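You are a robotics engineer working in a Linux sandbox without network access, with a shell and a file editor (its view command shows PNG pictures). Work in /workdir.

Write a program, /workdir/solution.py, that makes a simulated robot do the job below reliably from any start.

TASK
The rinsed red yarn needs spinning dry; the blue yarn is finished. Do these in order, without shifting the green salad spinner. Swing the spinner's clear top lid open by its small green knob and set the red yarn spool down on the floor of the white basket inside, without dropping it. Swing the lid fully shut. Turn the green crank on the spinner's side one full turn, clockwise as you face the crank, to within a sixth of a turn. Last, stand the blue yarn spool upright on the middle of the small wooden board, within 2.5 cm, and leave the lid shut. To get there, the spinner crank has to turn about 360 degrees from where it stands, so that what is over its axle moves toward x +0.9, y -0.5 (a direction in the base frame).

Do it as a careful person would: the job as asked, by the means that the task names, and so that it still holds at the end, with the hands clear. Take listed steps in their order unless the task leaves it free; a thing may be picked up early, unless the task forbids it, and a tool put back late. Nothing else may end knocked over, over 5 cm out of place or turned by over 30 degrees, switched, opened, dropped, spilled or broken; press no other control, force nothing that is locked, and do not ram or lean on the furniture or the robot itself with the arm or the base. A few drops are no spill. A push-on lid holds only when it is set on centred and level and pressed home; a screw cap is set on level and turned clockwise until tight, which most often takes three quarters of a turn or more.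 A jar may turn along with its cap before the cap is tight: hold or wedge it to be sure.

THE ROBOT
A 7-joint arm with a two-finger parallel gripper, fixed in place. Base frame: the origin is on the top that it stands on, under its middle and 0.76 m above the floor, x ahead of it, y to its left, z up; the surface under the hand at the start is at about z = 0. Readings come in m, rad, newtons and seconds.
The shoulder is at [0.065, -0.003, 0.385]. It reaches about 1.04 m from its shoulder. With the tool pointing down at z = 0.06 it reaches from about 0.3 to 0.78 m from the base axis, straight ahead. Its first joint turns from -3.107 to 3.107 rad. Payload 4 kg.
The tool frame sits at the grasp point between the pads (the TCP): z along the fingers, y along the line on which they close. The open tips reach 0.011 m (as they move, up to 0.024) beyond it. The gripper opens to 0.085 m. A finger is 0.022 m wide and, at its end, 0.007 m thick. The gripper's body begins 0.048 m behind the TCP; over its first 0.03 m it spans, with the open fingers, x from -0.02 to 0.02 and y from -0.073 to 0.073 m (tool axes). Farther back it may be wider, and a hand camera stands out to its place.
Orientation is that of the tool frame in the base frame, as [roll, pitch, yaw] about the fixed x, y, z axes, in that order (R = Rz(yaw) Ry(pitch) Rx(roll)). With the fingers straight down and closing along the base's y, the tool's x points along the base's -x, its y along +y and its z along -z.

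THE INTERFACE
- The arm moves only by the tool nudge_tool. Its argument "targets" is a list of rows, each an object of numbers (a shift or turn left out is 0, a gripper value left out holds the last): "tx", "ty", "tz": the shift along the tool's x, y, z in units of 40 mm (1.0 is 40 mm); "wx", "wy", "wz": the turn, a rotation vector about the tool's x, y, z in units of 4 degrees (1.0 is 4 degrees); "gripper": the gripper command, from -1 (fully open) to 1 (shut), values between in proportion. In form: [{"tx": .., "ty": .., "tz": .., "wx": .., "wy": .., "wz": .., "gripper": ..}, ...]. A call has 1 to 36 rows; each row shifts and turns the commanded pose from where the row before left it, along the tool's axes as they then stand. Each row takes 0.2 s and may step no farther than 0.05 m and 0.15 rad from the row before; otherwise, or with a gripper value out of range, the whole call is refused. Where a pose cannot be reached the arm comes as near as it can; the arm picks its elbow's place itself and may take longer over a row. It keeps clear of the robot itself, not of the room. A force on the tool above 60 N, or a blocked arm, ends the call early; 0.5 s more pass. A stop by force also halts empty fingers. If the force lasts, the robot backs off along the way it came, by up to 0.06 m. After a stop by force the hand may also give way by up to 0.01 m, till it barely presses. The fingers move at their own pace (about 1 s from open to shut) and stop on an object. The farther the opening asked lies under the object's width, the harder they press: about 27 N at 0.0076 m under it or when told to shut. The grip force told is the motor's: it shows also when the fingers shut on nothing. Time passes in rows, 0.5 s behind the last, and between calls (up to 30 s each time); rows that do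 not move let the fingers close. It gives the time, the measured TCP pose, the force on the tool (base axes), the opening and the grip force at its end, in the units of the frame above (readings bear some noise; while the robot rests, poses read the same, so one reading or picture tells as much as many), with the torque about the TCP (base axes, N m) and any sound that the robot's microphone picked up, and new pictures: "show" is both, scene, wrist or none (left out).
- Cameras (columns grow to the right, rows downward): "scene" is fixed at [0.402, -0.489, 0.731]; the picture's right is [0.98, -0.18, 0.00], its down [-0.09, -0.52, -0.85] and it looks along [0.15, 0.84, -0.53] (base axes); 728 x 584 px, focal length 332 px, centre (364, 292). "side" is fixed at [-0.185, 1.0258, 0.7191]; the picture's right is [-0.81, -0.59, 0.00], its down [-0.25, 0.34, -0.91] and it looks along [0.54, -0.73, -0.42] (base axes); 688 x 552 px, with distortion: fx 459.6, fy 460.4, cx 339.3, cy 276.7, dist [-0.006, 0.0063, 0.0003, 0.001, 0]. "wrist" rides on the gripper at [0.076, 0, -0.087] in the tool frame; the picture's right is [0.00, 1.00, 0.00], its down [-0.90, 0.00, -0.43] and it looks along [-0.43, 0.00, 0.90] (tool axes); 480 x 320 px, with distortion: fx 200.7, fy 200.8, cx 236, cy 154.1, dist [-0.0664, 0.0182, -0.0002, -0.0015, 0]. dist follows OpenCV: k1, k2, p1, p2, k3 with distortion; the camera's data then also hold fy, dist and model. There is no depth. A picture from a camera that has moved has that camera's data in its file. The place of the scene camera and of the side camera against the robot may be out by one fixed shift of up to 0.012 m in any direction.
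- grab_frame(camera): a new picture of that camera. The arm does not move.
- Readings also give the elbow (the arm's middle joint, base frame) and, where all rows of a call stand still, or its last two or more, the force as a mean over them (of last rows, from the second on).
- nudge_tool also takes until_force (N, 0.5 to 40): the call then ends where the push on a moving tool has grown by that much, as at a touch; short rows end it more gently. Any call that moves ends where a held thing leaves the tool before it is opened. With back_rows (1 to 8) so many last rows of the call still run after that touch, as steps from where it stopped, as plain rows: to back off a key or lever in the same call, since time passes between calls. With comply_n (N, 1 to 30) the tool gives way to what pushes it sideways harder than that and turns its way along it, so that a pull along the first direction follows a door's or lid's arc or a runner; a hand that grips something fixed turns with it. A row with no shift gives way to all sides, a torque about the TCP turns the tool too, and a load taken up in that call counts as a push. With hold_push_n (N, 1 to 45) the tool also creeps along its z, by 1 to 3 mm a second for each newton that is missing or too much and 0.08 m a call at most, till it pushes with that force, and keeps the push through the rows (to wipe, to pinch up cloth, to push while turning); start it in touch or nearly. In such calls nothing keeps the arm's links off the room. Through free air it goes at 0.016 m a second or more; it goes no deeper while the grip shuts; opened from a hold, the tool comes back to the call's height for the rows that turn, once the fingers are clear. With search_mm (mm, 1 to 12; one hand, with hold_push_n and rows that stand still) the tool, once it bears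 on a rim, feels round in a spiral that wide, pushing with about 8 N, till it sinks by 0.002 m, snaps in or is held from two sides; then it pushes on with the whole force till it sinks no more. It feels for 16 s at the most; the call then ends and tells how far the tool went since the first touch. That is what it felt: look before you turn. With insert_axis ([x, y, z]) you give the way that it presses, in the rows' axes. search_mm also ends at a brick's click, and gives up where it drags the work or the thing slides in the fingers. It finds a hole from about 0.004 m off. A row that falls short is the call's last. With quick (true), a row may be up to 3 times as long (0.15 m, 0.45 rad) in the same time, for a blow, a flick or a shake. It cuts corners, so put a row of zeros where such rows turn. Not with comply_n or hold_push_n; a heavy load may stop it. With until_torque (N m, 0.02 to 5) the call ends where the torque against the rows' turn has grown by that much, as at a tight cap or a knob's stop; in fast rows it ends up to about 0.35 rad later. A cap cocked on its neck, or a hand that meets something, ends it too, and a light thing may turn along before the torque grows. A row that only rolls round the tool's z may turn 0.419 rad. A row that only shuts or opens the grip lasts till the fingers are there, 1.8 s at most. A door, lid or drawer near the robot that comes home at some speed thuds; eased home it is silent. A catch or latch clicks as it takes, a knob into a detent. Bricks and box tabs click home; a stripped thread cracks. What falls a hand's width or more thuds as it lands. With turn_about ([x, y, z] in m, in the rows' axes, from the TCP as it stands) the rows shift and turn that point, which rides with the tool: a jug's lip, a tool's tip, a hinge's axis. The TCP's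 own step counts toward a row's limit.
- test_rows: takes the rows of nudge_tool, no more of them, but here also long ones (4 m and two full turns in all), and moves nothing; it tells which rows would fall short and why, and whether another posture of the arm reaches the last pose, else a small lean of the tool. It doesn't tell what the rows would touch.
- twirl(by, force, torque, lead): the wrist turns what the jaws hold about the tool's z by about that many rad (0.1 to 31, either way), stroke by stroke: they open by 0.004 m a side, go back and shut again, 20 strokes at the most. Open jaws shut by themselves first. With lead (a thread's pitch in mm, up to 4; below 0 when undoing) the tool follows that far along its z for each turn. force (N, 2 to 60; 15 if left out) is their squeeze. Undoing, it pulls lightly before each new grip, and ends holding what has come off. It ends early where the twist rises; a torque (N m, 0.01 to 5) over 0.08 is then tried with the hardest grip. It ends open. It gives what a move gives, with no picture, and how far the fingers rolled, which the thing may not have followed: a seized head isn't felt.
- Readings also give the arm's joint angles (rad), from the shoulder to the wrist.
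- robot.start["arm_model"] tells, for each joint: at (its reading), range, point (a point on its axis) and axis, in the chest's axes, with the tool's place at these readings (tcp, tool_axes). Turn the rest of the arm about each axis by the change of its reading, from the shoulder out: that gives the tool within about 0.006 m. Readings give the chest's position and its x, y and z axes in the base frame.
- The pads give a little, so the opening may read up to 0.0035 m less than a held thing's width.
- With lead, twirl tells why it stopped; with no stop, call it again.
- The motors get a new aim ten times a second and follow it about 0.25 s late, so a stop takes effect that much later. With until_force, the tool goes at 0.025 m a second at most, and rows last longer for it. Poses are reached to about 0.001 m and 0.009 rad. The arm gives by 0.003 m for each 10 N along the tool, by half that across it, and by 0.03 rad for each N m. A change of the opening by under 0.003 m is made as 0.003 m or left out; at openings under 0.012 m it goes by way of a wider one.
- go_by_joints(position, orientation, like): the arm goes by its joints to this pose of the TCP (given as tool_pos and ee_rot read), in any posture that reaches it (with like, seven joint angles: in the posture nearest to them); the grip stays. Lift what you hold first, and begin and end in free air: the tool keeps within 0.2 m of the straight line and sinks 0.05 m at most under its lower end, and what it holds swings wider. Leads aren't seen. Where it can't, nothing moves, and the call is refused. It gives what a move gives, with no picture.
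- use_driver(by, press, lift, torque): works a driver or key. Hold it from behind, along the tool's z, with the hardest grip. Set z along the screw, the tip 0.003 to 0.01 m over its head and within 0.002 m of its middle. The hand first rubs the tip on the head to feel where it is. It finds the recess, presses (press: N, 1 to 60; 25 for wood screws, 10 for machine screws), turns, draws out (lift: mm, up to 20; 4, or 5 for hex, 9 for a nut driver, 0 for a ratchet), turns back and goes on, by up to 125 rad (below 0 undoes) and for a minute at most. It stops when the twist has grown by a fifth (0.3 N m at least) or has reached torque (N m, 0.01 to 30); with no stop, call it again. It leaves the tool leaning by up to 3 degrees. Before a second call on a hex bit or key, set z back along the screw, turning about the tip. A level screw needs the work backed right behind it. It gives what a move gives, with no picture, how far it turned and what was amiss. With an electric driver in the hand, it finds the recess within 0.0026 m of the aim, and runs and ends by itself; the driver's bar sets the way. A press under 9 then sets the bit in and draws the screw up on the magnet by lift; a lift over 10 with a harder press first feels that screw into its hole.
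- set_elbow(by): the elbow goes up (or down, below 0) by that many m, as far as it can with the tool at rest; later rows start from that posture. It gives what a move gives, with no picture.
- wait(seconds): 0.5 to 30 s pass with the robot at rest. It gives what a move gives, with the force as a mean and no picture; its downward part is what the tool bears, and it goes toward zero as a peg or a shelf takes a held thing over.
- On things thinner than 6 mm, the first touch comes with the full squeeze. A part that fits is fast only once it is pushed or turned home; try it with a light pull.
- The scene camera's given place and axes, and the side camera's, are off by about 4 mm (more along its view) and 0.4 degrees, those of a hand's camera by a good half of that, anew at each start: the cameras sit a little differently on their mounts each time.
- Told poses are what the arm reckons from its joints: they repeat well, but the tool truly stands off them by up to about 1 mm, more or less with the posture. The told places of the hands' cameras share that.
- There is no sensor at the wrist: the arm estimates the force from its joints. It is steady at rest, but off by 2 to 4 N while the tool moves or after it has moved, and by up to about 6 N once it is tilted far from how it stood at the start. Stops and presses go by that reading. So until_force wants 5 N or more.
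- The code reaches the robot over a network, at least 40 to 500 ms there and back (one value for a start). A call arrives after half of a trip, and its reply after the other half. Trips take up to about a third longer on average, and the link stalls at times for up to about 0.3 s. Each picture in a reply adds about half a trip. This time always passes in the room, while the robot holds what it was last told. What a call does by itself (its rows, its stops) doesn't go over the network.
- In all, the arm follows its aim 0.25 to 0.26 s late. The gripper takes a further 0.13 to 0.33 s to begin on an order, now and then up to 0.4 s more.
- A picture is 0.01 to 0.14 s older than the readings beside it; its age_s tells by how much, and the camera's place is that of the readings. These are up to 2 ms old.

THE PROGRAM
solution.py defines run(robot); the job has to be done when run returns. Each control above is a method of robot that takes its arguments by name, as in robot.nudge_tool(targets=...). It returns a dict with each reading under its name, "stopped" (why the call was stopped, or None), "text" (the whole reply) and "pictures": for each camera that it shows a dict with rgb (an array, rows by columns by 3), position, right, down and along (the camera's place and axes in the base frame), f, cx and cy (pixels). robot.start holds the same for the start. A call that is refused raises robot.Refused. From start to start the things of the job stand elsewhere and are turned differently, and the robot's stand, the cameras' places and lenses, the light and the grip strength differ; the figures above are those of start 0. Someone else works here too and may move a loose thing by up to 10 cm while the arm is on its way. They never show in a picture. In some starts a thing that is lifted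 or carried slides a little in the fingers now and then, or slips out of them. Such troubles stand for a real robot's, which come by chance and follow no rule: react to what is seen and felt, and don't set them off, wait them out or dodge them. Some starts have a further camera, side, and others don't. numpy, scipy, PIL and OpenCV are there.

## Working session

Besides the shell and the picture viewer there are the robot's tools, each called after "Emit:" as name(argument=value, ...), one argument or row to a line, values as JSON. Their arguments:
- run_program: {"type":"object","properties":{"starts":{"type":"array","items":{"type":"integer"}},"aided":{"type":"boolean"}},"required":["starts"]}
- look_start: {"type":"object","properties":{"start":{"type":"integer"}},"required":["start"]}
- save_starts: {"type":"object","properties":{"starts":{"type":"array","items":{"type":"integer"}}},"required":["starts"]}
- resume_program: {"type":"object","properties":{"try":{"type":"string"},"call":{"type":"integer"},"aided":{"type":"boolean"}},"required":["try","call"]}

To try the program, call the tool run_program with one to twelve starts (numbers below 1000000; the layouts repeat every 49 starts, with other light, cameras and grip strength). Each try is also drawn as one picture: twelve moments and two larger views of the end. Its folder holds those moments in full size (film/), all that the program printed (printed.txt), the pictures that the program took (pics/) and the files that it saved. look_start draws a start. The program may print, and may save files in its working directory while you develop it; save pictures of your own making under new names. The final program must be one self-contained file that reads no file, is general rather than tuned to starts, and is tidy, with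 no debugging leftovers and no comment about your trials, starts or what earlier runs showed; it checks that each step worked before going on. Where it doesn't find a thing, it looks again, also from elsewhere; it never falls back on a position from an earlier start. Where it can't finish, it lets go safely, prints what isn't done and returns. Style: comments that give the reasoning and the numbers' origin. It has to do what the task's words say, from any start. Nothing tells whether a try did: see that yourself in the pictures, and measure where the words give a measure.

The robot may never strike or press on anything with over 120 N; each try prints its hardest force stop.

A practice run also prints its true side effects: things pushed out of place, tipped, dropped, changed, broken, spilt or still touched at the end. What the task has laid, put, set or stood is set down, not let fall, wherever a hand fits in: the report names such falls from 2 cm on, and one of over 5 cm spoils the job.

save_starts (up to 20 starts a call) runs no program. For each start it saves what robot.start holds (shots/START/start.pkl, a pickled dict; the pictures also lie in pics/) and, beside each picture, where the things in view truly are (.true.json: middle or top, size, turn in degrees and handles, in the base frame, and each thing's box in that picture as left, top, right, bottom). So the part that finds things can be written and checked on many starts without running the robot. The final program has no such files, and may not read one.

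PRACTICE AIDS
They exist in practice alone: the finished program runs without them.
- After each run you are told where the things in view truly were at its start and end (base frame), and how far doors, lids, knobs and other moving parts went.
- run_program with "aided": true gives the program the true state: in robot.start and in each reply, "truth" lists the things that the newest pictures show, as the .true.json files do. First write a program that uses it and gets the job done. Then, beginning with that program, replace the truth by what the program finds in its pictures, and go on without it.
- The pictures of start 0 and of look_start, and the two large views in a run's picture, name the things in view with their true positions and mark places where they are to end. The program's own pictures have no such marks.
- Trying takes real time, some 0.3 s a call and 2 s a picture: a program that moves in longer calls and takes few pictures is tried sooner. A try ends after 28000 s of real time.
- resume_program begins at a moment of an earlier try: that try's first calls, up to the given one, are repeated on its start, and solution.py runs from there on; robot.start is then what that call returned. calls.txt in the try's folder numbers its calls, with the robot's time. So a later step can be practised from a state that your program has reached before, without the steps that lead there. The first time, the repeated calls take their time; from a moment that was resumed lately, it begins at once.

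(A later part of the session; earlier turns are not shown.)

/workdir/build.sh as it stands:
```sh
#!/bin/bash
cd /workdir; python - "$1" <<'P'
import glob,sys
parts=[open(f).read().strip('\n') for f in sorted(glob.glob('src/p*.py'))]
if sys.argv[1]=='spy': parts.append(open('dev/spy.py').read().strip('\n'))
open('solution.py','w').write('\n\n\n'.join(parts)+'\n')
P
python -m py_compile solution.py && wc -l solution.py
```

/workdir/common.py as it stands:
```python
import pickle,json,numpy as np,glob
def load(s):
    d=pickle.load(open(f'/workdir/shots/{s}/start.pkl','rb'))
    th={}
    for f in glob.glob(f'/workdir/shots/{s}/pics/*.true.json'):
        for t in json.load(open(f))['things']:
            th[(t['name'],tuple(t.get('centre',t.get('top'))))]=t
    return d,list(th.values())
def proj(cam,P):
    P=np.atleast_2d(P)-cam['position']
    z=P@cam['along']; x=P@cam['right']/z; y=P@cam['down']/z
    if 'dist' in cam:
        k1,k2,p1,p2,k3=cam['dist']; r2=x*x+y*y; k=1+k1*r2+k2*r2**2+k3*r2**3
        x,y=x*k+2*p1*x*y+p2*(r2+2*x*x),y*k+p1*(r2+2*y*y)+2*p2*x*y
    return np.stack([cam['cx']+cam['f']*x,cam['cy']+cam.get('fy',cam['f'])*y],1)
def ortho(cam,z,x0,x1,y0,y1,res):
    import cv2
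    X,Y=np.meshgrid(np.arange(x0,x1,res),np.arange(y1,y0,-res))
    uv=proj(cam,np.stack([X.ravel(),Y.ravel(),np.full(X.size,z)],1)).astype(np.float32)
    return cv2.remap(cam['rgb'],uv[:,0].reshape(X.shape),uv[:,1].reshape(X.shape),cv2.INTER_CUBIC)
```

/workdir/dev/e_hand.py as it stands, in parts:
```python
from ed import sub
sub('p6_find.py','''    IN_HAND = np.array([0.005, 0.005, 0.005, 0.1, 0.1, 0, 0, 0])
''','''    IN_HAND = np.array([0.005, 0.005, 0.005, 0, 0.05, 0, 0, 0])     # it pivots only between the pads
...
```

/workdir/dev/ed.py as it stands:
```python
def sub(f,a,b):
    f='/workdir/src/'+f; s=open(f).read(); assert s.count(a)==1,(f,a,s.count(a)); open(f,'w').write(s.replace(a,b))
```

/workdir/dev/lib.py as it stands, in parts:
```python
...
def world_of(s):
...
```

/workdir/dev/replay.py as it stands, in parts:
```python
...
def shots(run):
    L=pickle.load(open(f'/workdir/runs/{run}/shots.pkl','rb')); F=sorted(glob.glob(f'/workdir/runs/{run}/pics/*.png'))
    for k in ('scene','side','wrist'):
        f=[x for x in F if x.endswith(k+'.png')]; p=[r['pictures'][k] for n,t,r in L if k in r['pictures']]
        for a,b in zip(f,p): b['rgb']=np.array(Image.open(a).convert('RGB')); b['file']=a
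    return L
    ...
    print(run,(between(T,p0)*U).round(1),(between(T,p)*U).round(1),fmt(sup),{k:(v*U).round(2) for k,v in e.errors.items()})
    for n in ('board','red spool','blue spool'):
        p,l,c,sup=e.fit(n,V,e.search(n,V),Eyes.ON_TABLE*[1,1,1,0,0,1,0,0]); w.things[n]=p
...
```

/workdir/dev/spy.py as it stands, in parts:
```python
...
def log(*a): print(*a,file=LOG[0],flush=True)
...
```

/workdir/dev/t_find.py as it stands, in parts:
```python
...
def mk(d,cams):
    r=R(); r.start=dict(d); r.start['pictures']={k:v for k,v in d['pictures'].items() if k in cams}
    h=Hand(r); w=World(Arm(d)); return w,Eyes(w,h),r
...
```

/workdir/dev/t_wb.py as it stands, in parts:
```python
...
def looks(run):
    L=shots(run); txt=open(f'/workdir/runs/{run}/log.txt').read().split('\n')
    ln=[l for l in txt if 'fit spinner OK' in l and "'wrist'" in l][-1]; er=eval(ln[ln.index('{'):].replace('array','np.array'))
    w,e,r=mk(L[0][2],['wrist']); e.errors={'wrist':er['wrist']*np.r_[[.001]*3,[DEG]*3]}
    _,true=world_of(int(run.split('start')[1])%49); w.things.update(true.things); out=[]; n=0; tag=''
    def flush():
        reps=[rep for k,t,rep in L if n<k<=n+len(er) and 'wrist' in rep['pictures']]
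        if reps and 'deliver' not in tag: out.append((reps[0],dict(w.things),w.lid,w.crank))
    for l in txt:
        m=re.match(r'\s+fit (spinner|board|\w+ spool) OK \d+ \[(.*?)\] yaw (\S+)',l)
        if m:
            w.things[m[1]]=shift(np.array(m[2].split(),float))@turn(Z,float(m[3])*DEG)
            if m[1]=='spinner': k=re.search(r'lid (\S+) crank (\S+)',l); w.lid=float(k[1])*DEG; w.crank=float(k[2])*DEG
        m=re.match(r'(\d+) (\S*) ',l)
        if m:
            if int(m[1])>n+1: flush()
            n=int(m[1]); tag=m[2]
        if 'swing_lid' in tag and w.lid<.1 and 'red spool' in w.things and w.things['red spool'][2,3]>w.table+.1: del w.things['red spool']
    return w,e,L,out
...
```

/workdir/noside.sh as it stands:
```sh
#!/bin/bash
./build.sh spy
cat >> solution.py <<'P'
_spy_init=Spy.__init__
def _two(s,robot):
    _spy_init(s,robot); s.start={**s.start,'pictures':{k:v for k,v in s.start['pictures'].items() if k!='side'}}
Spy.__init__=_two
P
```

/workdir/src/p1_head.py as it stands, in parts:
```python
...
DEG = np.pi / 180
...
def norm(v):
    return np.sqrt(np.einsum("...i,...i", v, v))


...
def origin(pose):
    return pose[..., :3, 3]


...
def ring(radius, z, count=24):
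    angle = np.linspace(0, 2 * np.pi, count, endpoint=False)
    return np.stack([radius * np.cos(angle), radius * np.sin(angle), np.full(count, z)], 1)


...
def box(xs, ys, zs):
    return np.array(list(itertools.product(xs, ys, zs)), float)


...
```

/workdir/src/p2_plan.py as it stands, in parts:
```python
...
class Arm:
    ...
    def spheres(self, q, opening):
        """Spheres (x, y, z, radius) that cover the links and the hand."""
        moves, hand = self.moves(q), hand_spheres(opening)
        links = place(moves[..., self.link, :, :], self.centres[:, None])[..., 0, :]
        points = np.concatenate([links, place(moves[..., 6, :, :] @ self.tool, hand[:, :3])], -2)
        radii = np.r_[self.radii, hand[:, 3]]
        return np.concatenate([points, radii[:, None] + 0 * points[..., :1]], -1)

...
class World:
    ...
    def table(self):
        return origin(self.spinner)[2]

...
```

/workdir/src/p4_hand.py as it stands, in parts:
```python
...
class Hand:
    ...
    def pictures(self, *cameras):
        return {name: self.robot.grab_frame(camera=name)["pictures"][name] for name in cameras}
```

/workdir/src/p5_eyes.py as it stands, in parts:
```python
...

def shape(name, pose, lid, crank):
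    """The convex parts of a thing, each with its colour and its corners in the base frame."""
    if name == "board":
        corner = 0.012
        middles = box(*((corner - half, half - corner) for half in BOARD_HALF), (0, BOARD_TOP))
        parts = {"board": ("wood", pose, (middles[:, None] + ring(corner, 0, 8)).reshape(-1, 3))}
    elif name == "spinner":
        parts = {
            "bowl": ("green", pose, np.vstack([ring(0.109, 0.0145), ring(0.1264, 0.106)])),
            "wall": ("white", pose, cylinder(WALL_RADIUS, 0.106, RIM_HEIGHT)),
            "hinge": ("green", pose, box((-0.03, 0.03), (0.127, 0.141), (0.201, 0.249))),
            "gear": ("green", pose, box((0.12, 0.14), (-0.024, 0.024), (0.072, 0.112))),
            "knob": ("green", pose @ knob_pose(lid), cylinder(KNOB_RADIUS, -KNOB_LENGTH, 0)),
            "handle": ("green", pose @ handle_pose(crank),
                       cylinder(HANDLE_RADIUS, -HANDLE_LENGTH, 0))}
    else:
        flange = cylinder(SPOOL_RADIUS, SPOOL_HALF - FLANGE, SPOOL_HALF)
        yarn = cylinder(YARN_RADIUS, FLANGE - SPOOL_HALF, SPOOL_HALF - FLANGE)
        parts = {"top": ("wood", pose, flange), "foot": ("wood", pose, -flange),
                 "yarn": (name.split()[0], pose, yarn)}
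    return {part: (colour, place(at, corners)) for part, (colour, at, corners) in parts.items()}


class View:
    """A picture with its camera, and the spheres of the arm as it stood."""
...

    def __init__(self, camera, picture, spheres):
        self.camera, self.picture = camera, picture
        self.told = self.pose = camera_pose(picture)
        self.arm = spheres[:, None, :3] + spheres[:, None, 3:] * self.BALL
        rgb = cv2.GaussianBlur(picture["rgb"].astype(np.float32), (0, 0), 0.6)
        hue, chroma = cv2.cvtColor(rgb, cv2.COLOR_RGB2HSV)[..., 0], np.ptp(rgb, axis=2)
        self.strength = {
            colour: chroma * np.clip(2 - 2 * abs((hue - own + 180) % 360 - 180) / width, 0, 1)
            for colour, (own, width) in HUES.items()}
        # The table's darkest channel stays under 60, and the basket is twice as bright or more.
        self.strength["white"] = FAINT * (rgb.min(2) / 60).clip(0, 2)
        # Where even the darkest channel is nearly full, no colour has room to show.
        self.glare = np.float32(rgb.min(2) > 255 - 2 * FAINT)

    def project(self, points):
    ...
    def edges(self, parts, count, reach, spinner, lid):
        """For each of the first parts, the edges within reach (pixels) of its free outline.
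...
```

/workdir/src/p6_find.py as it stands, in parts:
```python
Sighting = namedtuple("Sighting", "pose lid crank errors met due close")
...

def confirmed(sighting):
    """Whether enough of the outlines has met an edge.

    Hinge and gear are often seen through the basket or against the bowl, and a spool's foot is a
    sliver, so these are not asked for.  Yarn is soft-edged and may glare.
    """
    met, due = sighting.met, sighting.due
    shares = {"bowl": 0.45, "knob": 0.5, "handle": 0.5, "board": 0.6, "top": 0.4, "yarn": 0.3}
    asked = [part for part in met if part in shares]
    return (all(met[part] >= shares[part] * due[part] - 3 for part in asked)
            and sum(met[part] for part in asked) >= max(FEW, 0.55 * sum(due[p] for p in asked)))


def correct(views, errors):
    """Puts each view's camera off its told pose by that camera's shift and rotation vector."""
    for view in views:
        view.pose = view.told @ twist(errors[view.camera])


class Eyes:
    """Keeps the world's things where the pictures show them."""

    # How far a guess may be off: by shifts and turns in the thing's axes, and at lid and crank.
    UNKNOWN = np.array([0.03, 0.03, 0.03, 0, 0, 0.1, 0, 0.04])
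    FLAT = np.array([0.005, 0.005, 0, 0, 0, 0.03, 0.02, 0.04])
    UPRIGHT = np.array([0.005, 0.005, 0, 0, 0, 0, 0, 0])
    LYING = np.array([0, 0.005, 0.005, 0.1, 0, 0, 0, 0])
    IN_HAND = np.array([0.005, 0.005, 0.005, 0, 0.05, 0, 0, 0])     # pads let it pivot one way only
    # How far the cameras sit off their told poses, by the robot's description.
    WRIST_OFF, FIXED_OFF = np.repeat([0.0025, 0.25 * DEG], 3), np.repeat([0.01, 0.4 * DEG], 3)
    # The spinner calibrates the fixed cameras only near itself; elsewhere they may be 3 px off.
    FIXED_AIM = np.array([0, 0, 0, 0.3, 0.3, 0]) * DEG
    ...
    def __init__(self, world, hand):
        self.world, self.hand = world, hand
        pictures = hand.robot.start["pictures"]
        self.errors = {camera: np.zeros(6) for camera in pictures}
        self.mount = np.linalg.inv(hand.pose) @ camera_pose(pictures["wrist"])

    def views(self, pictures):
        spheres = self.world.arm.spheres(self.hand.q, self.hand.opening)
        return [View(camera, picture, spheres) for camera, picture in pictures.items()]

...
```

```bash
cd /workdir && mkdir -p old/v11 && cp src/*.py old/v11/ && cd dev && PYTHONPATH=. python - <<'P'
from ed import sub
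sub('p5_eyes.py','''def shape(name, pose, lid, crank):''','''def colour_cast(rgb):
    """A camera's gain in each channel: the commonest tint of the darker half is the grey table."""
    small = cv2.resize(rgb, None, fx=1 / 8, fy=1 / 8, interpolation=cv2.INTER_AREA)
    logs = np.log(small.reshape(-1, 3) + 1.0)
    level = logs.mean(1)
    tints = (logs - level[:, None])[level <= np.median(level)]
    for _ in range(3):
        tints = tints[norm(tints - np.median(tints, 0)).argsort()[:len(tints) // 2]]
    return np.exp(tints.mean(0))


def balanced(rgb, gains):
    """Takes a cast out.  A channel that was cut off at the top goes on as the other two slope."""
    even = rgb / gains
    sloped = np.maximum(even, 2 * even[..., 1:2] - even[..., ::-1])
    return np.where(rgb > 250, sloped, even).clip(0, 255).astype(np.float32)


def shape(name, pose, lid, crank):''')
sub('p5_eyes.py','''    def __init__(self, camera, picture, spheres):''','''    def __init__(self, camera, picture, gains, spheres):''')
sub('p5_eyes.py','''cv2.GaussianBlur(picture["rgb"].astype(np.float32), (0, 0), 0.6)''','''cv2.GaussianBlur(balanced(picture["rgb"], gains), (0, 0), 0.6)''')
sub('p6_find.py','''        self.errors = {camera: np.zeros(6) for camera in pictures}
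''','''        self.errors = {camera: np.zeros(6) for camera in pictures}
        self.gains = {camera: colour_cast(picture["rgb"]) for camera, picture in pictures.items()}
''')
sub('p6_find.py','''        return [View(camera, picture, spheres) for camera, picture in pictures.items()]''','''        return [View(camera, picture, self.gains[camera], spheres)
                for camera, picture in pictures.items()]''')
P
cat > t_wb2.py <<'P'
from replay import *
import collections,json
CAST={'own':(0,0,0),'warm':(.3,-.03,-.3),'cool':(-.3,0,.3),'green':(-.08,.16,-.08),'magenta':(.08,-.16,.08)}
tot=collections.defaultdict(lambda:np.zeros((4,2))); W={}; worst=[]
runs=[os.path.basename(os.path.dirname(p)) for p in sorted(glob.glob('/workdir/runs/0[34]*_start*/shots.pkl'))]
seen=set()
for run in runs[int(sys.argv[1])::int(sys.argv[2])]:
    s=int(run.split('start')[1].split('_')[0])
    if s in seen or s%49==48: continue
    seen.add(s)
    txt=open(f'/workdir/runs/{run}/log.txt').read().split('\n')
    ln=[l for l in txt if 'fit spinner OK' in l and "'wrist'" in l]
    if not ln: continue
    ln=ln[-1]; er=eval(ln[ln.index('{'):].replace('array','np.array'))
    L=pickle.load(open(f'/workdir/runs/{run}/shots.pkl','rb')); d=L[0][2]
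    for k,p in d['pictures'].items(): p['rgb']=np.array(Image.open(f'/workdir/runs/{run}/pics/000_{k}.png').convert('RGB'))
    if s%49 not in W: W[s%49]=world_of(s%49)[1]
    things=W[s%49].things
    w,e,r=mk(d,list(er)); e.errors={k:v*np.r_[[.001]*3,[DEG]*3] for k,v in er.items()}
    sph=w.arm.spheres(e.hand.q,e.hand.opening)
    for cam in er:
        p=d['pictures'][cam]
        for cast in sys.argv[3].split(','):
            rgb=(p['rgb']*np.exp(CAST[cast])).clip(0,255).astype(np.uint8); res={}
            for k,g in (('none',np.ones(3)),('wb',colour_cast(rgb))):
                V=[View(cam,{**p,'rgb':rgb},g,sph)]; correct(V,e.errors); res[k]=np.zeros((4,2))
                for i,name in enumerate(('spinner','board','red spool','blue spool')):
                    parts=shape(name,things[name],0,0); others=[q for o,at in things.items() if o!=name for q in shape(o,at,0,0).values()]
                    ed=dict(zip(parts,V[0].edges([*parts.values(),*others],len(parts),4,things['spinner'],0)))
                    met={a:len(b[2]) for a,b in ed.items()}; due={a:b[3] for a,b in ed.items()}
                    res[k][i]=[confirmed(Sighting(0,0,0,0,met,due,0)),sum(met.values())]
                tot[cam,cast,k]+=res[k]
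            if cast=='own': worst.append((res['wb'][:,1].sum()/max(1,res['none'][:,1].sum()),s,cam,res['none'][:,1],res['wb'][:,1],np.log(colour_cast(rgb))))
print(len(seen),'starts')
for k,v in sorted(tot.items()): print('%-6s%-8s%-5s'%k,'confirmed',v[:,0].astype(int),'points',v[:,1].astype(int))
worst.sort(key=lambda x:x[0])
for x in worst[:10]+worst[-5:]: print('%.2f'%x[0],*x[1:])
P
time python t_wb2.py 0 1 own,warm,cool,green,magenta
```

```text
120 starts
scene cool    none  confirmed [118   3   3   3] points [9591  363  721 1784]
scene cool    wb    confirmed [120 116 117 113] points [11005  6690  4163  4609]
scene green   none  confirmed [99 42 55 15] points [9248 2497 2401 1472]
scene green   wb    confirmed [120 117 117 113] points [10934  6696  4164  4656]
scene magenta none  confirmed [120 110 106  70] points [10419  5788  3713  2915]
scene magenta wb    confirmed [120 117 117 113] points [10979  6667  4168  4643]
scene own     none  confirmed [120 117 117 112] points [11070  6673  4187  4615]
scene own     wb    confirmed [120 117 117 112] points [10947  6695  4166  4626]
scene warm    none  confirmed [120 117 116  56] points [10058  6566  4099  3139]
scene warm    wb    confirmed [120 117 117 113] points [11039  6555  4145  4659]
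side  cool    none  confirmed [73  1  2  1] points [6822  448  950 1356]
side  cool    wb    confirmed [73 73 73 73] points [7855 5457 4546 4177]
side  green   none  confirmed [56 17 30  5] points [6511 1912 2857 1101]
side  green   wb    confirmed [74 73 73 73] points [7832 5492 4558 4213]
side  magenta none  confirmed [73 56 57 36] points [7206 3773 3159 2141]
side  magenta wb    confirmed [73 73 73 73] points [7888 5484 4567 4246]
side  own     none  confirmed [74 74 74 73] points [7918 5504 4587 4267]
side  own     wb    confirmed [73 73 73 73] points [7863 5487 4563 4224]
side  warm    none  confirmed [73 72 74 38] points [6992 5316 4443 2619]
side  warm    wb    confirmed [73 73 73 73] points [7867 5435 4535 4259]
wrist cool    none  confirmed [100   4   3   1] points [5436  174  147 1086]
wrist cool    wb    confirmed [109 100  92 109] points [6701 3935 2518 3734]
wrist green   none  confirmed [87 19  8  5] points [5263  846  881  449]
wrist green   wb    confirmed [109 101  92 111] points [6620 3940 2518 3730]
wrist magenta none  confirmed [106 101  83  82] points [6327 3869 2299 2361]
wrist magenta wb    confirmed [108 101  92 111] points [6686 3978 2564 3741]
wrist own     none  confirmed [109 101  93 111] points [6729 3972 2565 3718]
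wrist own     wb    confirmed [108 101  92 111] points [6634 3977 2543 3717]
wrist warm    none  confirmed [101  99  89  61] points [5923 3882 2434 2476]
wrist warm    wb    confirmed [108  98  93 111] points [6591 3985 2563 3739]
0.57 10950 side [41. 31. 28. 20.] [32. 17. 16.  3.] [ 0.167 -0.003 -0.164]
0.90 30056 wrist [40. 43. 28.  1.] [28. 43. 29.  1.] [ 0.08   0.008 -0.088]
0.92 11950 wrist [47. 41. 27. 27.] [37. 41. 27. 26.] [ 0.043 -0.033 -0.01 ]
0.93 20098 wrist [50. 12.  0. 74.] [50. 11.  0. 66.] [ 0.031 -0.009 -0.022]
0.95 11500 side [91. 76. 62. 47.] [93. 75. 62. 31.] [ 0.066 -0.012 -0.053]
0.95 10350 wrist [43. 44. 23. 23.] [33. 44. 23. 26.] [ 0.043  0.009 -0.053]
0.95 10150 wrist [39. 45. 26. 28.] [32. 45. 26. 28.] [ 0.036 -0.013 -0.023]
0.95 20136 wrist [60. 32. 18. 28.] [60. 32. 19. 20.] [-0.033 -0.034  0.068]
0.95 20121 scene [101.   8.  33.   0.] [94.  9. 32.  0.] [-0.049 -0.015  0.064]
0.95 30052 scene [91. 80. 41. 33.] [80. 80. 40. 33.] [ 0.064 -0.028 -0.036]
1.03 9950 wrist [87. 44. 28. 21.] [93. 44. 28. 21.] [ 0.056  0.003 -0.059]
1.04 9850 wrist [69. 16. 13. 29.] [72. 16. 15. 29.] [ 0.036  0.01  -0.046]
1.06 30037 scene [64. 73. 31. 26.] [74. 73. 31. 27.] [ 0.018 -0.035  0.017]
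1.10 46 side [116.  80.  73.  24.] [124.  80.  73.  45.] [-0.049 -0.017  0.066]
1.25 30066 wrist [20. 64. 29.  0.] [42. 63. 26. 10.] [ 0.341 -0.049 -0.292]
real	5m12.345s
user	5m4.388s
sys	0m8.699s
```

```bash
cd /workdir && ls -d runs/*start10950* && python - <<'P'
from PIL import Image
import glob
d=glob.glob('/workdir/runs/*start10950*')[0]
ims=[Image.open(f'{d}/pics/000_{k}.png').convert('RGB') for k in ('side','scene','wrist')]
W=sum(i.width for i in ims); H=max(i.height for i in ims)
o=Image.new('RGB',(W,H)); x=0
for i in ims: o.paste(i,(x,0)); x+=i.width
o.save('/tmp/m10950.png')
P
cd dev && python - <<'P'
from lib import *
print(np.array([world_of(s)[1].table for s in range(48)]))
P
```

```text
runs/031_start10950
[0.  0.  0.  0.  0.  0.  0.3 0.  0.3 0.  0.  0.  0.  0.  0.  0.  0.  0.  0.  0.  0.  0.  0.  0.  0.  0.  0.  0.  0.  0.  0.  0.  0.  0.  0.  0.  0.  0.  0.  0.  0.3 0.  0.  0.  0.3 0.3 0.  0. ]
```

View /tmp/m10950.png

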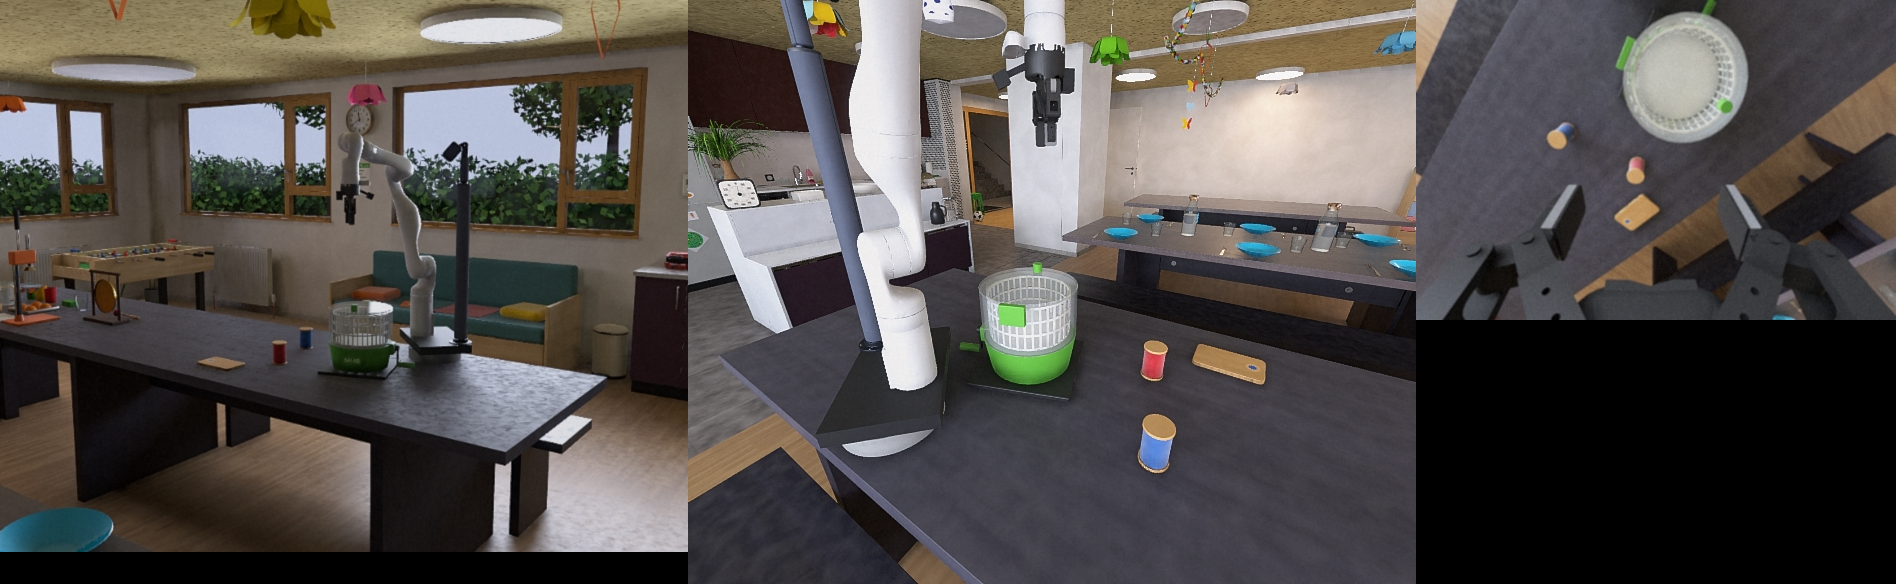

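```bash
cd /workdir/dev && cat > t_cast3.py <<'P'
from lib import *
import json,os
from PIL import Image
def mode(p,share=50,n=3):
    p=np.log(p.reshape(-1,3)+1.0); lv=p.mean(1,keepdims=True)
    t=(p-lv)[lv[:,0]<=np.percentile(lv,share)]
    for _ in range(n): t=t[norm(t-np.median(t,0)).argsort()[:len(t)//2]]
    return np.exp(t.mean(0))
sm=lambda rgb:cv2.resize(rgb,None,fx=1/8,fy=1/8,interpolation=cv2.INTER_AREA)
def crop(rgb,a,b,c,d):
    s=sm(rgb); H,W,_=s.shape; return s[int(a*H):int(b*H),int(c*W):int(d*W)]
def area(v,zs):
    pts=box(np.linspace(.1,.7,13),np.linspace(-.5,.5,21),zs); rgb=cv2.blur(v.picture['rgb'],(7,7)); H,W,_=rgb.shape
    u=v.project(pts).round().astype(int); return rgb[u[:,1].clip(0,H-1),u[:,0].clip(0,W-1)][(u>=0).all(1)&(u[:,0]<W)&(u[:,1]<H)]
EST={'all':lambda v,r:mode(sm(r)),'mid':lambda v,r:mode(crop(r,.25,.75,.25,.75)),'lowmid':lambda v,r:mode(crop(r,.33,1,.25,.75)),'lowmid2':lambda v,r:mode(crop(r,.4,.8,.25,.75)),
 'low':lambda v,r:mode(crop(r,.5,1,0,1)),'q':lambda v,r:mode(sm(r),25,2),'midq':lambda v,r:mode(crop(r,.25,.75,.25,.75),33,2),'area0':lambda v,r:mode(area(v,[0])),'area':lambda v,r:mode(area(v,[0,.15,.3])),'area75':lambda v,r:mode(area(v,[0,.15,.3]),75)}
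rows=[]; seen=set(); W={}
for d in sorted(glob.glob('../runs/*_start*')):
    s=int(d.split('start')[1].split('_')[0])
    if s in seen or s%49==48 or not os.path.exists(d+'/pics/000_wrist.json'): continue
    seen.add(s)
    if s%49 not in W: W[s%49]=world_of(s%49)[1]
    w=W[s%49]
    for cam in ('wrist','scene','side'):
        f=f'{d}/pics/000_{cam}'
        if not os.path.exists(f+'.png'): continue
        pic=json.load(open(f+'.json')); pic['rgb']=np.array(Image.open(f+'.png').convert('RGB'))
        v=View(cam,pic,np.ones(3),np.zeros((0,4)))
        pts=np.vstack([origin(w.things[n])*[1,1,0]+ring(.1,w.table,12) for n in ('red spool','blue spool','board')])
        u=v.project(pts).round().astype(int); H,Wd,_=pic['rgb'].shape; u=u[(u>=0).all(1)&(u[:,0]<Wd)&(u[:,1]<H)]
        if len(u)<15: continue
        p=cv2.blur(pic['rgb'],(3,3))[u[:,1],u[:,0]].astype(float)+1; p=p[p.sum(1).argsort()[:len(p)*2//3]]
        t=np.median(p/p.mean(1,keepdims=True),0)
        rows.append((s,cam,np.median(p,0),t,[f(v,pic['rgb']) for f in EST.values()]))
for cam in ('wrist','scene','side'):
    R=[r for r in rows if r[1]==cam]; T=np.array([r[3] for r in R]); E=np.array([r[4] for r in R])
    rb=np.log(T[:,0]/T[:,2]); g=np.log(T[:,1]**2/T[:,0]/T[:,2])/2
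    print(cam,len(R),'log r/b pct',np.percentile(rb,[0,5,25,50,75,95,100]),'green',np.percentile(g,[0,5,50,95,100]))
    for k,n in enumerate(EST):
        e=np.log(E[:,k,0]/E[:,k,2])-rb; eg=np.log(E[:,k,1]**2/E[:,k,0]/E[:,k,2])/2-g; print('   %-8s'%n,np.percentile(e,[0,1,5,50,95,99,100]),np.percentile(eg,[0,50,100]))
P
time python t_cast3.py
```

```text
wrist 199 log r/b pct [-0.122 -0.094 -0.008  0.047  0.102  0.217  0.585] green [-0.094 -0.067 -0.036 -0.002  0.036]
   all      [-0.245 -0.143 -0.089 -0.009  0.085  0.122  0.137] [-0.071  0.004  0.059]
   mid      [-0.23  -0.181 -0.095 -0.014  0.064  0.082  0.116] [-0.068  0.001  0.034]
   lowmid   [-0.237 -0.187 -0.094 -0.     0.117  0.17   0.233] [-0.059  0.007  0.072]
   lowmid2  [-0.206 -0.162 -0.095 -0.009  0.067  0.082  0.112] [-0.059 -0.001  0.037]
   low      [-0.274 -0.204 -0.145 -0.022  0.153  0.198  0.235] [-0.032  0.033  0.073]
   q        [-0.2   -0.153 -0.084  0.028  0.157  0.189  0.196] [-0.051  0.025  0.066]
   midq     [-0.22  -0.144 -0.083  0.007  0.082  0.097  0.121] [-0.066  0.007  0.049]
   area0    [-0.226 -0.148 -0.092 -0.023  0.041  0.083  0.116] [-0.064  0.002  0.023]
   area     [-0.222 -0.155 -0.081 -0.017  0.034  0.085  0.123] [-0.065  0.001  0.021]
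   area75   [-0.289 -0.185 -0.131 -0.054  0.012  0.055  0.124] [-0.082 -0.003  0.046]
scene 199 log r/b pct [-0.336 -0.104 -0.009  0.046  0.103  0.204  0.376] green [-0.11  -0.066 -0.035 -0.005  0.01 ]
   all      [-0.174 -0.166 -0.116 -0.035  0.037  0.068  0.083] [-0.073 -0.003  0.035]
   mid      [-0.148 -0.117 -0.082 -0.006  0.076  0.328  0.517] [-0.068  0.002  0.083]
   lowmid   [-0.176 -0.161 -0.123 -0.029  0.073  0.092  0.097] [-0.074 -0.     0.028]
   lowmid2  [-0.171 -0.139 -0.086 -0.011  0.05   0.062  0.077] [-0.067  0.     0.048]
   low      [-0.189 -0.163 -0.118 -0.027  0.049  0.071  0.087] [-0.073 -0.002  0.024]
   q        [-0.172 -0.14  -0.09   0.005  0.116  0.21   0.586] [-0.047  0.007  0.099]
   midq     [-0.166 -0.123 -0.088  0.016  0.146  0.486  0.533] [-0.042  0.009  0.099]
   area0    [-0.184 -0.162 -0.121 -0.009  0.052  0.079  0.089] [-0.073  0.005  0.04 ]
   area     [-0.183 -0.162 -0.133 -0.017  0.049  0.062  0.066] [-0.075  0.003  0.035]
   area75   [-0.173 -0.168 -0.129 -0.038  0.039  0.078  0.155] [-0.073  0.002  0.072]
side 199 log r/b pct [-0.149 -0.109 -0.016  0.029  0.094  0.187  0.275] green [-0.081 -0.064 -0.036 -0.004  0.017]
   all      [-0.156 -0.106 -0.078 -0.024  0.091  0.252  0.346] [-0.027 -0.     0.076]
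   mid      [-0.207 -0.137 -0.082  0.033  0.378  0.512  0.722] [-0.277  0.012  0.128]
   lowmid   [-0.148 -0.133 -0.095 -0.011  0.117  0.167  0.261] [-0.054  0.003  0.056]
   lowmid2  [-0.207 -0.138 -0.076  0.017  0.602  0.745  0.798] [-0.036  0.008  0.129]
   low      [-0.142 -0.117 -0.075 -0.012  0.078  0.117  0.195] [-0.046  0.     0.024]
   q        [-0.112 -0.106 -0.061  0.052  0.222  0.295  0.32 ] [-0.27   0.009  0.091]
   midq     [-0.297 -0.227 -0.106  0.042  0.342  0.438  0.461] [-0.303  0.009  0.274]
   area0    [-0.19  -0.131 -0.102 -0.009  0.093  0.171  0.765] [-0.023  0.007  0.11 ]
   area     [-0.18  -0.142 -0.096 -0.014  0.13   0.686  0.788] [-0.265  0.007  0.145]
   area75   [-0.21  -0.163 -0.1   -0.025  0.081  0.18   0.421] [-0.233  0.008  0.062]
real	0m54.437s
user	0m52.822s
sys	0m1.920s
```

```bash
cd /workdir/dev && python - <<'P'
s=open('t_cast3.py').read()
a=s.index("EST={"); b=s.index("rows=[]")
s=s[:a]+"EST={'all':lambda v,r:mode(sm(r)),**{'low%.2f/%d'%(a,sh):(lambda v,r,a=a,sh=sh:mode(crop(r,a,1,0,1),sh)) for a in (.25,.33,.4,.5) for sh in (50,65)}}\n"+s[b:]
open('t_cast4.py','w').write(s)
P
python t_cast4.py
```

```text
wrist 199 log r/b pct [-0.122 -0.094 -0.008  0.047  0.102  0.217  0.585] green [-0.094 -0.067 -0.036 -0.002  0.036]
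   all      [-0.245 -0.143 -0.089 -0.009  0.085  0.122  0.137] [-0.071  0.004  0.059]
   low0.25/50 [-0.271 -0.142 -0.093 -0.012  0.101  0.134  0.165] [-0.061  0.005  0.072]
   low0.25/65 [-0.278 -0.177 -0.111 -0.034  0.081  0.12   0.135] [-0.043 -0.001  0.061]
   low0.33/50 [-0.275 -0.17  -0.095 -0.012  0.123  0.143  0.166] [-0.039  0.008  0.072]
   low0.33/65 [-0.28  -0.187 -0.11  -0.032  0.093  0.137  0.149] [-0.043 -0.001  0.07 ]
   low0.40/50 [-0.275 -0.171 -0.099 -0.018  0.131  0.171  0.192] [-0.032  0.018  0.072]
   low0.40/65 [-0.277 -0.185 -0.111 -0.03   0.097  0.147  0.163] [-0.035  0.003  0.072]
   low0.50/50 [-0.274 -0.204 -0.145 -0.022  0.153  0.198  0.235] [-0.032  0.033  0.073]
   low0.50/65 [-0.278 -0.198 -0.12  -0.027  0.127  0.175  0.183] [-0.031  0.018  0.072]
scene 199 log r/b pct [-0.336 -0.104 -0.009  0.046  0.103  0.204  0.376] green [-0.11  -0.066 -0.035 -0.005  0.01 ]
   all      [-0.174 -0.166 -0.116 -0.035  0.037  0.068  0.083] [-0.073 -0.003  0.035]
   low0.25/50 [-0.184 -0.177 -0.123 -0.034  0.042  0.067  0.07 ] [-0.074 -0.003  0.025]
   low0.25/65 [-0.174 -0.166 -0.113 -0.037  0.03   0.053  0.081] [-0.073 -0.004  0.023]
   low0.33/50 [-0.187 -0.175 -0.123 -0.032  0.044  0.069  0.078] [-0.074 -0.003  0.025]
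   low0.33/65 [-0.177 -0.165 -0.121 -0.038  0.031  0.056  0.073] [-0.073 -0.004  0.022]
   low0.40/50 [-0.189 -0.17  -0.123 -0.03   0.046  0.067  0.074] [-0.073 -0.002  0.024]
   low0.40/65 [-0.178 -0.163 -0.126 -0.037  0.032  0.053  0.068] [-0.074 -0.004  0.023]
   low0.50/50 [-0.189 -0.163 -0.118 -0.027  0.049  0.071  0.087] [-0.073 -0.002  0.024]
   low0.50/65 [-0.18  -0.176 -0.126 -0.036  0.032  0.048  0.077] [-0.074 -0.004  0.025]
side 199 log r/b pct [-0.149 -0.109 -0.016  0.029  0.094  0.187  0.275] green [-0.081 -0.064 -0.036 -0.004  0.017]
   all      [-0.156 -0.106 -0.078 -0.024  0.091  0.252  0.346] [-0.027 -0.     0.076]
   low0.25/50 [-0.146 -0.105 -0.077 -0.019  0.084  0.169  0.267] [-0.025 -0.001  0.071]
   low0.25/65 [-0.165 -0.108 -0.079 -0.029  0.073  0.104  0.276] [-0.031 -0.001  0.047]
   low0.33/50 [-0.145 -0.113 -0.078 -0.017  0.085  0.147  0.289] [-0.029 -0.001  0.076]
   low0.33/65 [-0.162 -0.107 -0.079 -0.029  0.072  0.112  0.278] [-0.03  -0.001  0.037]
   low0.40/50 [-0.143 -0.116 -0.077 -0.013  0.086  0.152  0.202] [-0.034 -0.001  0.023]
   low0.40/65 [-0.168 -0.109 -0.08  -0.027  0.072  0.117  0.297] [-0.03  -0.002  0.037]
   low0.50/50 [-0.142 -0.117 -0.075 -0.012  0.078  0.117  0.195] [-0.046  0.     0.024]
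   low0.50/65 [-0.168 -0.109 -0.084 -0.026  0.071  0.101  0.206] [-0.03  -0.002  0.025]
```

```bash
cd /workdir/dev && PYTHONPATH=. python - <<'P'
from ed import sub
sub('p5_eyes.py','''    """A camera's gain in each channel: the commonest tint of the darker half is the grey table."""
    small = cv2.resize(rgb, None, fx=1 / 8, fy=1 / 8, interpolation=cv2.INTER_AREA)
    logs = np.log(small.reshape(-1, 3) + 1.0)
    level = logs.mean(1)
    tints = (logs - level[:, None])[level <= np.median(level)]
    for _ in range(3):
''','''    """A camera's gain in each channel, from the grey table.

    That has the commonest tint among the darker two thirds of a picture's lower half.
    """
    small = cv2.resize(rgb[len(rgb) // 2:], None, fx=1 / 8, fy=1 / 8, interpolation=cv2.INTER_AREA)
    logs = np.log(small.reshape(-1, 3) + 1.0)
    level = logs.mean(1)
    tints = (logs - level[:, None])[level <= np.quantile(level, 2 / 3)]
    for _ in range(3):
''')
P
(python t_wb2.py 0 1 own,warm,cool > /tmp/wb2.txt &
python t_find.py scene,wrist $(seq 0 47) > /tmp/find_sw.txt; wait); cat /tmp/wb2.txt; cat /tmp/find_sw.txt
```

```text
120 starts
scene cool    none  confirmed [118   3   3   3] points [9591  363  721 1784]
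scene cool    wb    confirmed [120 116 117 113] points [11015  6686  4161  4608]
scene own     none  confirmed [120 117 117 112] points [11070  6673  4187  4615]
scene own     wb    confirmed [120 117 117 113] points [10947  6691  4167  4632]
scene warm    none  confirmed [120 117 116  56] points [10058  6566  4099  3139]
scene warm    wb    confirmed [120 117 117 113] points [11042  6562  4145  4660]
side  cool    none  confirmed [73  1  2  1] points [6822  448  950 1356]
side  cool    wb    confirmed [74 74 74 73] points [7864 5472 4556 4196]
side  own     none  confirmed [74 74 74 73] points [7918 5504 4587 4267]
side  own     wb    confirmed [74 74 74 73] points [7865 5494 4565 4241]
side  warm    none  confirmed [73 72 74 38] points [6992 5316 4443 2619]
side  warm    wb    confirmed [74 74 74 73] points [7871 5437 4542 4269]
wrist cool    none  confirmed [100   4   3   1] points [5436  174  147 1086]
wrist cool    wb    confirmed [109 100  93 109] points [6661 3950 2530 3737]
wrist own     none  confirmed [109 101  93 111] points [6729 3972 2565 3718]
wrist own     wb    confirmed [109 101  93 111] points [6656 3976 2554 3753]
wrist warm    none  confirmed [101  99  89  61] points [5923 3882 2434 2476]
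wrist warm    wb    confirmed [107  99  94 111] points [6543 3990 2579 3761]
0.73 10950 side [41. 31. 28. 20.] [39. 19. 21.  9.] [ 0.145 -0.04  -0.104]
0.91 30056 wrist [40. 43. 28.  1.] [29. 43. 29.  1.] [ 0.083  0.01  -0.093]
0.92 11950 wrist [47. 41. 27. 27.] [37. 41. 27. 26.] [ 0.038 -0.037 -0.001]
0.93 19631 wrist [35. 55. 33. 27.] [25. 55. 32. 27.] [ 0.081 -0.012 -0.068]
0.95 10350 wrist [43. 44. 23. 23.] [33. 44. 23. 26.] [ 0.047  0.014 -0.06 ]
0.95 11750 wrist [77. 37. 29. 28.] [70. 37. 28. 27.] [-0.077 -0.015  0.093]
0.95 11200 wrist [34. 50. 32.  0.] [28. 50. 32.  0.] [ 0.022  0.012 -0.034]
0.95 20121 wrist [79. 17. 26. 33.] [71. 17. 26. 33.] [ 0.085  0.01  -0.095]
0.95 30044 wrist [39. 45. 27. 29.] [33. 45. 25. 30.] [ 0.047 -0.028 -0.019]
0.95 20121 scene [101.   8.  33.   0.] [94.  9. 32.  0.] [-0.049 -0.016  0.064]
1.04 19626 wrist [62. 34. 15. 21.] [63. 34. 15. 25.] [ 0.109 -0.027 -0.082]
1.05 20113 wrist [71.  7. 18. 31.] [76.  7. 18. 32.] [ 0.06  -0.003 -0.057]
1.06 30037 scene [64. 73. 31. 26.] [74. 73. 31. 27.] [ 0.017 -0.035  0.017]
1.10 46 side [116.  80.  73.  24.] [124.  80.  73.  45.] [-0.051 -0.018  0.069]
1.25 30066 wrist [20. 64. 29.  0.] [45. 64. 22. 10.] [ 0.294 -0.057 -0.236]
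0 7s spi 10mm  0°  | boa 10mm  0°  | red 11mm  0°  | blu  9mm  0° 
1 7s spi  8mm -0°  | boa 10mm  0°  | red 10mm  0°  | blu 10mm  0° 
2 7s spi  7mm -0°  | boa  6mm -1°  | red  8mm  0°  | blu  6mm  0° 
3 7s spi  3mm -0°  | boa  4mm  0°  | red  3mm  0°  | blu  4mm  0° 
4 7s spi  2mm -0°  | boa  5mm -1°  | red  2mm  0°  | blu  4mm  0° 
5 7s spi  7mm -0°  | boa  8mm  2°  | red  8mm  0°  | blu  7mm  0° 
6 7s spi 24mm  0°  | boa 18mm -0°  | red 25mm  0°  | (MISSED) blu 18mm  0° to 46/84 fo 19/20 ya 16/41
7 7s spi  3mm -0°  | boa  2mm -1°  | red  3mm  0°  | blu  3mm  0° 
8 7s spi  6mm  0°  | (lost) boa 12mm -10° bo 38/82 | red  7mm  0°  | blu 10mm  0° 
9 7s spi  7mm  0°  | boa  4mm  1°  | red  7mm  0°  | blu  3mm  0° 
10 7s !!!FALSE spi 36mm  0° bo 35/48 hi 12/14 ge 12/15 kn 16/22 ha 14/14 | boa 33mm  2°  | (lost) red 26mm 90° to 0/0 fo 2/32 ya 5/36 | !!!FALSE blu 35mm  0° to 30/52 fo 1/2 ya 15/27
11 7s spi  3mm  0°  | boa  5mm -0°  | (MISSED) red  3mm  0° to 19/19 fo 0/0 ya 7/9 | blu  8mm  0° 
12 7s spi  4mm -0°  | boa  4mm  2°  | red  4mm  0°  | blu  7mm  0° 
13 7s spi  2mm -0°  | boa  6mm -1°  | red  2mm  0°  | blu  4mm  0° 
14 7s spi  9mm -0°  | boa  7mm  1°  | red  8mm  0°  | blu  7mm  0° 
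15 7s spi  7mm -0°  | boa  6mm -1°  | red  5mm  0°  | blu 14mm  0° 
16 7s spi  5mm -0°  | boa 13mm  1°  | red  7mm  0°  | blu  9mm  0° 
17 7s spi  3mm -0°  | boa  3mm  2°  | red  3mm  0°  | blu  4mm  0° 
18 7s spi  8mm  0°  | boa 18mm  0°  | (lost) red 53mm 90° to 0/0 fo 0/10 ya 7/16 | blu 14mm  0° 
19 7s spi  7mm -1°  | boa  6mm -1°  | red  7mm  0°  | blu  5mm  0° 
20 7s spi  5mm -0°  | boa  8mm  0°  | red  6mm  0°  | blu  9mm  0° 
21 7s spi  7mm -0°  | boa 13mm  3°  | red  7mm  0°  | (MISSED) blu  7mm  0° to 30/45 fo 0/8 ya 8/27
22 7s spi  3mm -0°  | boa  5mm -0°  | red  4mm  0°  | blu  6mm  0° 
23 7s spi  2mm -0°  | boa  2mm  1°  | red  3mm  0°  | blu  1mm  0° 
24 7s spi  5mm -0°  | boa  5mm  0°  | red  5mm  0°  | blu  5mm  0° 
25 7s spi  6mm  0°  | boa  5mm  1°  | red  5mm  0°  | blu  3mm  0° 
26 7s spi  6mm  0°  | boa  5mm -2°  | (MISSED) red  4mm  0° to 7/31 fo 0/0 ya 26/27 | blu  4mm  0° 
27 7s spi  3mm -0°  | boa  4mm -3°  | red  4mm  0°  | blu  9mm  0° 
28 7s spi  3mm  0°  | boa  3mm -0°  | red  2mm  0°  | blu  7mm  0° 
29 7s spi  3mm  0°  | boa  3mm -1°  | red  3mm  0°  | (MISSED) blu  9mm  0° to 4/4 fo 0/0 ya 10/12
30 7s spi 10mm -0°  | boa 10mm -0°  | red  8mm  0°  | blu 15mm  0° 
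31 7s spi  5mm  0°  | boa  6mm  0°  | red  5mm  0°  | blu  6mm  0° 
32 7s spi  5mm -0°  | boa  7mm  1°  | red  7mm  0°  | blu  7mm  0° 
33 7s spi  4mm -0°  | boa  2mm  0°  | red  4mm  0°  | blu  1mm  0° 
34 7s spi 31mm -0°  | (lost) boa 218mm 22° bo 5/98 | red 30mm  0°  | (MISSED) blu 27mm  0° to 12/32 fo 0/0 ya 12/28
35 7s spi  5mm  0°  | boa  5mm  1°  | red  5mm  0°  | blu  6mm  0° 
36 7s spi  2mm -0°  | boa  7mm -0°  | red  4mm  0°  | blu  7mm  0° 
37 7s spi  4mm -0°  | boa  6mm  0°  | red  6mm  0°  | blu  4mm  0° 
38 7s spi  5mm  0°  | boa  5mm  0°  | red  6mm  0°  | blu  5mm  0° 
39 7s spi  5mm -0°  | boa  5mm -0°  | red  5mm  0°  | (MISSED) blu  5mm  0° to 52/52 fo 2/2 ya 3/22
40 7s spi  8mm  0°  | (lost) boa 24mm -28° bo 19/75 | (lost) red 66mm 90° to 2/3 fo 0/27 ya 0/28 | blu  7mm  0° 
41 7s spi  3mm -0°  | boa  7mm -0°  | red  7mm  0°  | blu  7mm  0° 
42 7s spi  4mm  0°  | boa  6mm -1°  | red  5mm  0°  | blu  4mm  0° 
43 7s spi  9mm -0°  | boa  9mm  0°  | red  9mm  0°  | blu  8mm  0° 
44 6s spi  9mm -0°  | boa  5mm -1°  | red  9mm  0°  | blu  7mm  0° 
45 7s spi  4mm -1°  | (MISSED) boa  6mm  6° bo 43/80 | red  4mm  0°  | blu  6mm  0° 
46 7s spi 12mm  0°  | boa 10mm -1°  | red 12mm  0°  | blu  8mm  0° 
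47 7s spi 10mm -0°  | boa 12mm -3°  | red 11mm  0°  | blu 11mm  0° 
```

```bash
cd /workdir && ./noside.sh && awk 'length>100{print FILENAME": "FNR}' src/*.py; cat dev/sum.py; python -c "
for s in [40000+i for i in range(60)]: print(s,s%49,end=' | ')"
```

```text
1566 solution.py
import sys,glob,re
for d in sorted(sum([glob.glob(f'/workdir/runs/{a}_*') for a in sys.argv[1:]],[])):
    L=open(d+'/log.txt').read().split('\n')
    sp=[l for l in L if l.startswith('   fit spinner OK')]
    cal=[l for l in sp if 'scene' in l]
    f=lambda l:re.search(r'\[.*?\] yaw \S+',l).group(0)
    F=max(max(abs(float(x)) for x in m.split(',')) for m in re.findall(r' F \[(.*?)\]','\n'.join(L)))
    print(d.split('/')[-1],f(cal[-1]),'->',f(sp[-1]),'NO:',{n:sum(l.startswith(f'   fit {n} NO') for l in L) for n in ('spinner','board','red spool','blue spool')},'maxF',F,'refused',sum('REFUSED' in l for l in L),'elb',max(re.findall(r'elb (\S+)','\n'.join(L))),'lookouts',sum('lookouts' in l for l in L),L[-2][:8])
40000 16 | 40001 17 | 40002 18 | 40003 19 | 40004 20 | 40005 21 | 40006 22 | 40007 23 | 40008 24 | 40009 25 | 40010 26 | 40011 27 | 40012 28 | 40013 29 | 40014 30 | 40015 31 | 40016 32 | 40017 33 | 40018 34 | 40019 35 | 40020 36 | 40021 37 | 40022 38 | 40023 39 | 40024 40 | 40025 41 | 40026 42 | 40027 43 | 40028 44 | 40029 45 | 40030 46 | 40031 47 | 40032 48 | 40033 0 | 40034 1 | 40035 2 | 40036 3 | 40037 4 | 40038 5 | 40039 6 | 40040 7 | 40041 8 | 40042 9 | 40043 10 | 40044 11 | 40045 12 | 40046 13 | 40047 14 | 40048 15 | 40049 16 | 40050 17 | 40051 18 | 40052 19 | 40053 20 | 40054 21 | 40055 22 | 40056 23 | 40057 24 | 40058 25 | 40059 26 | 
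```

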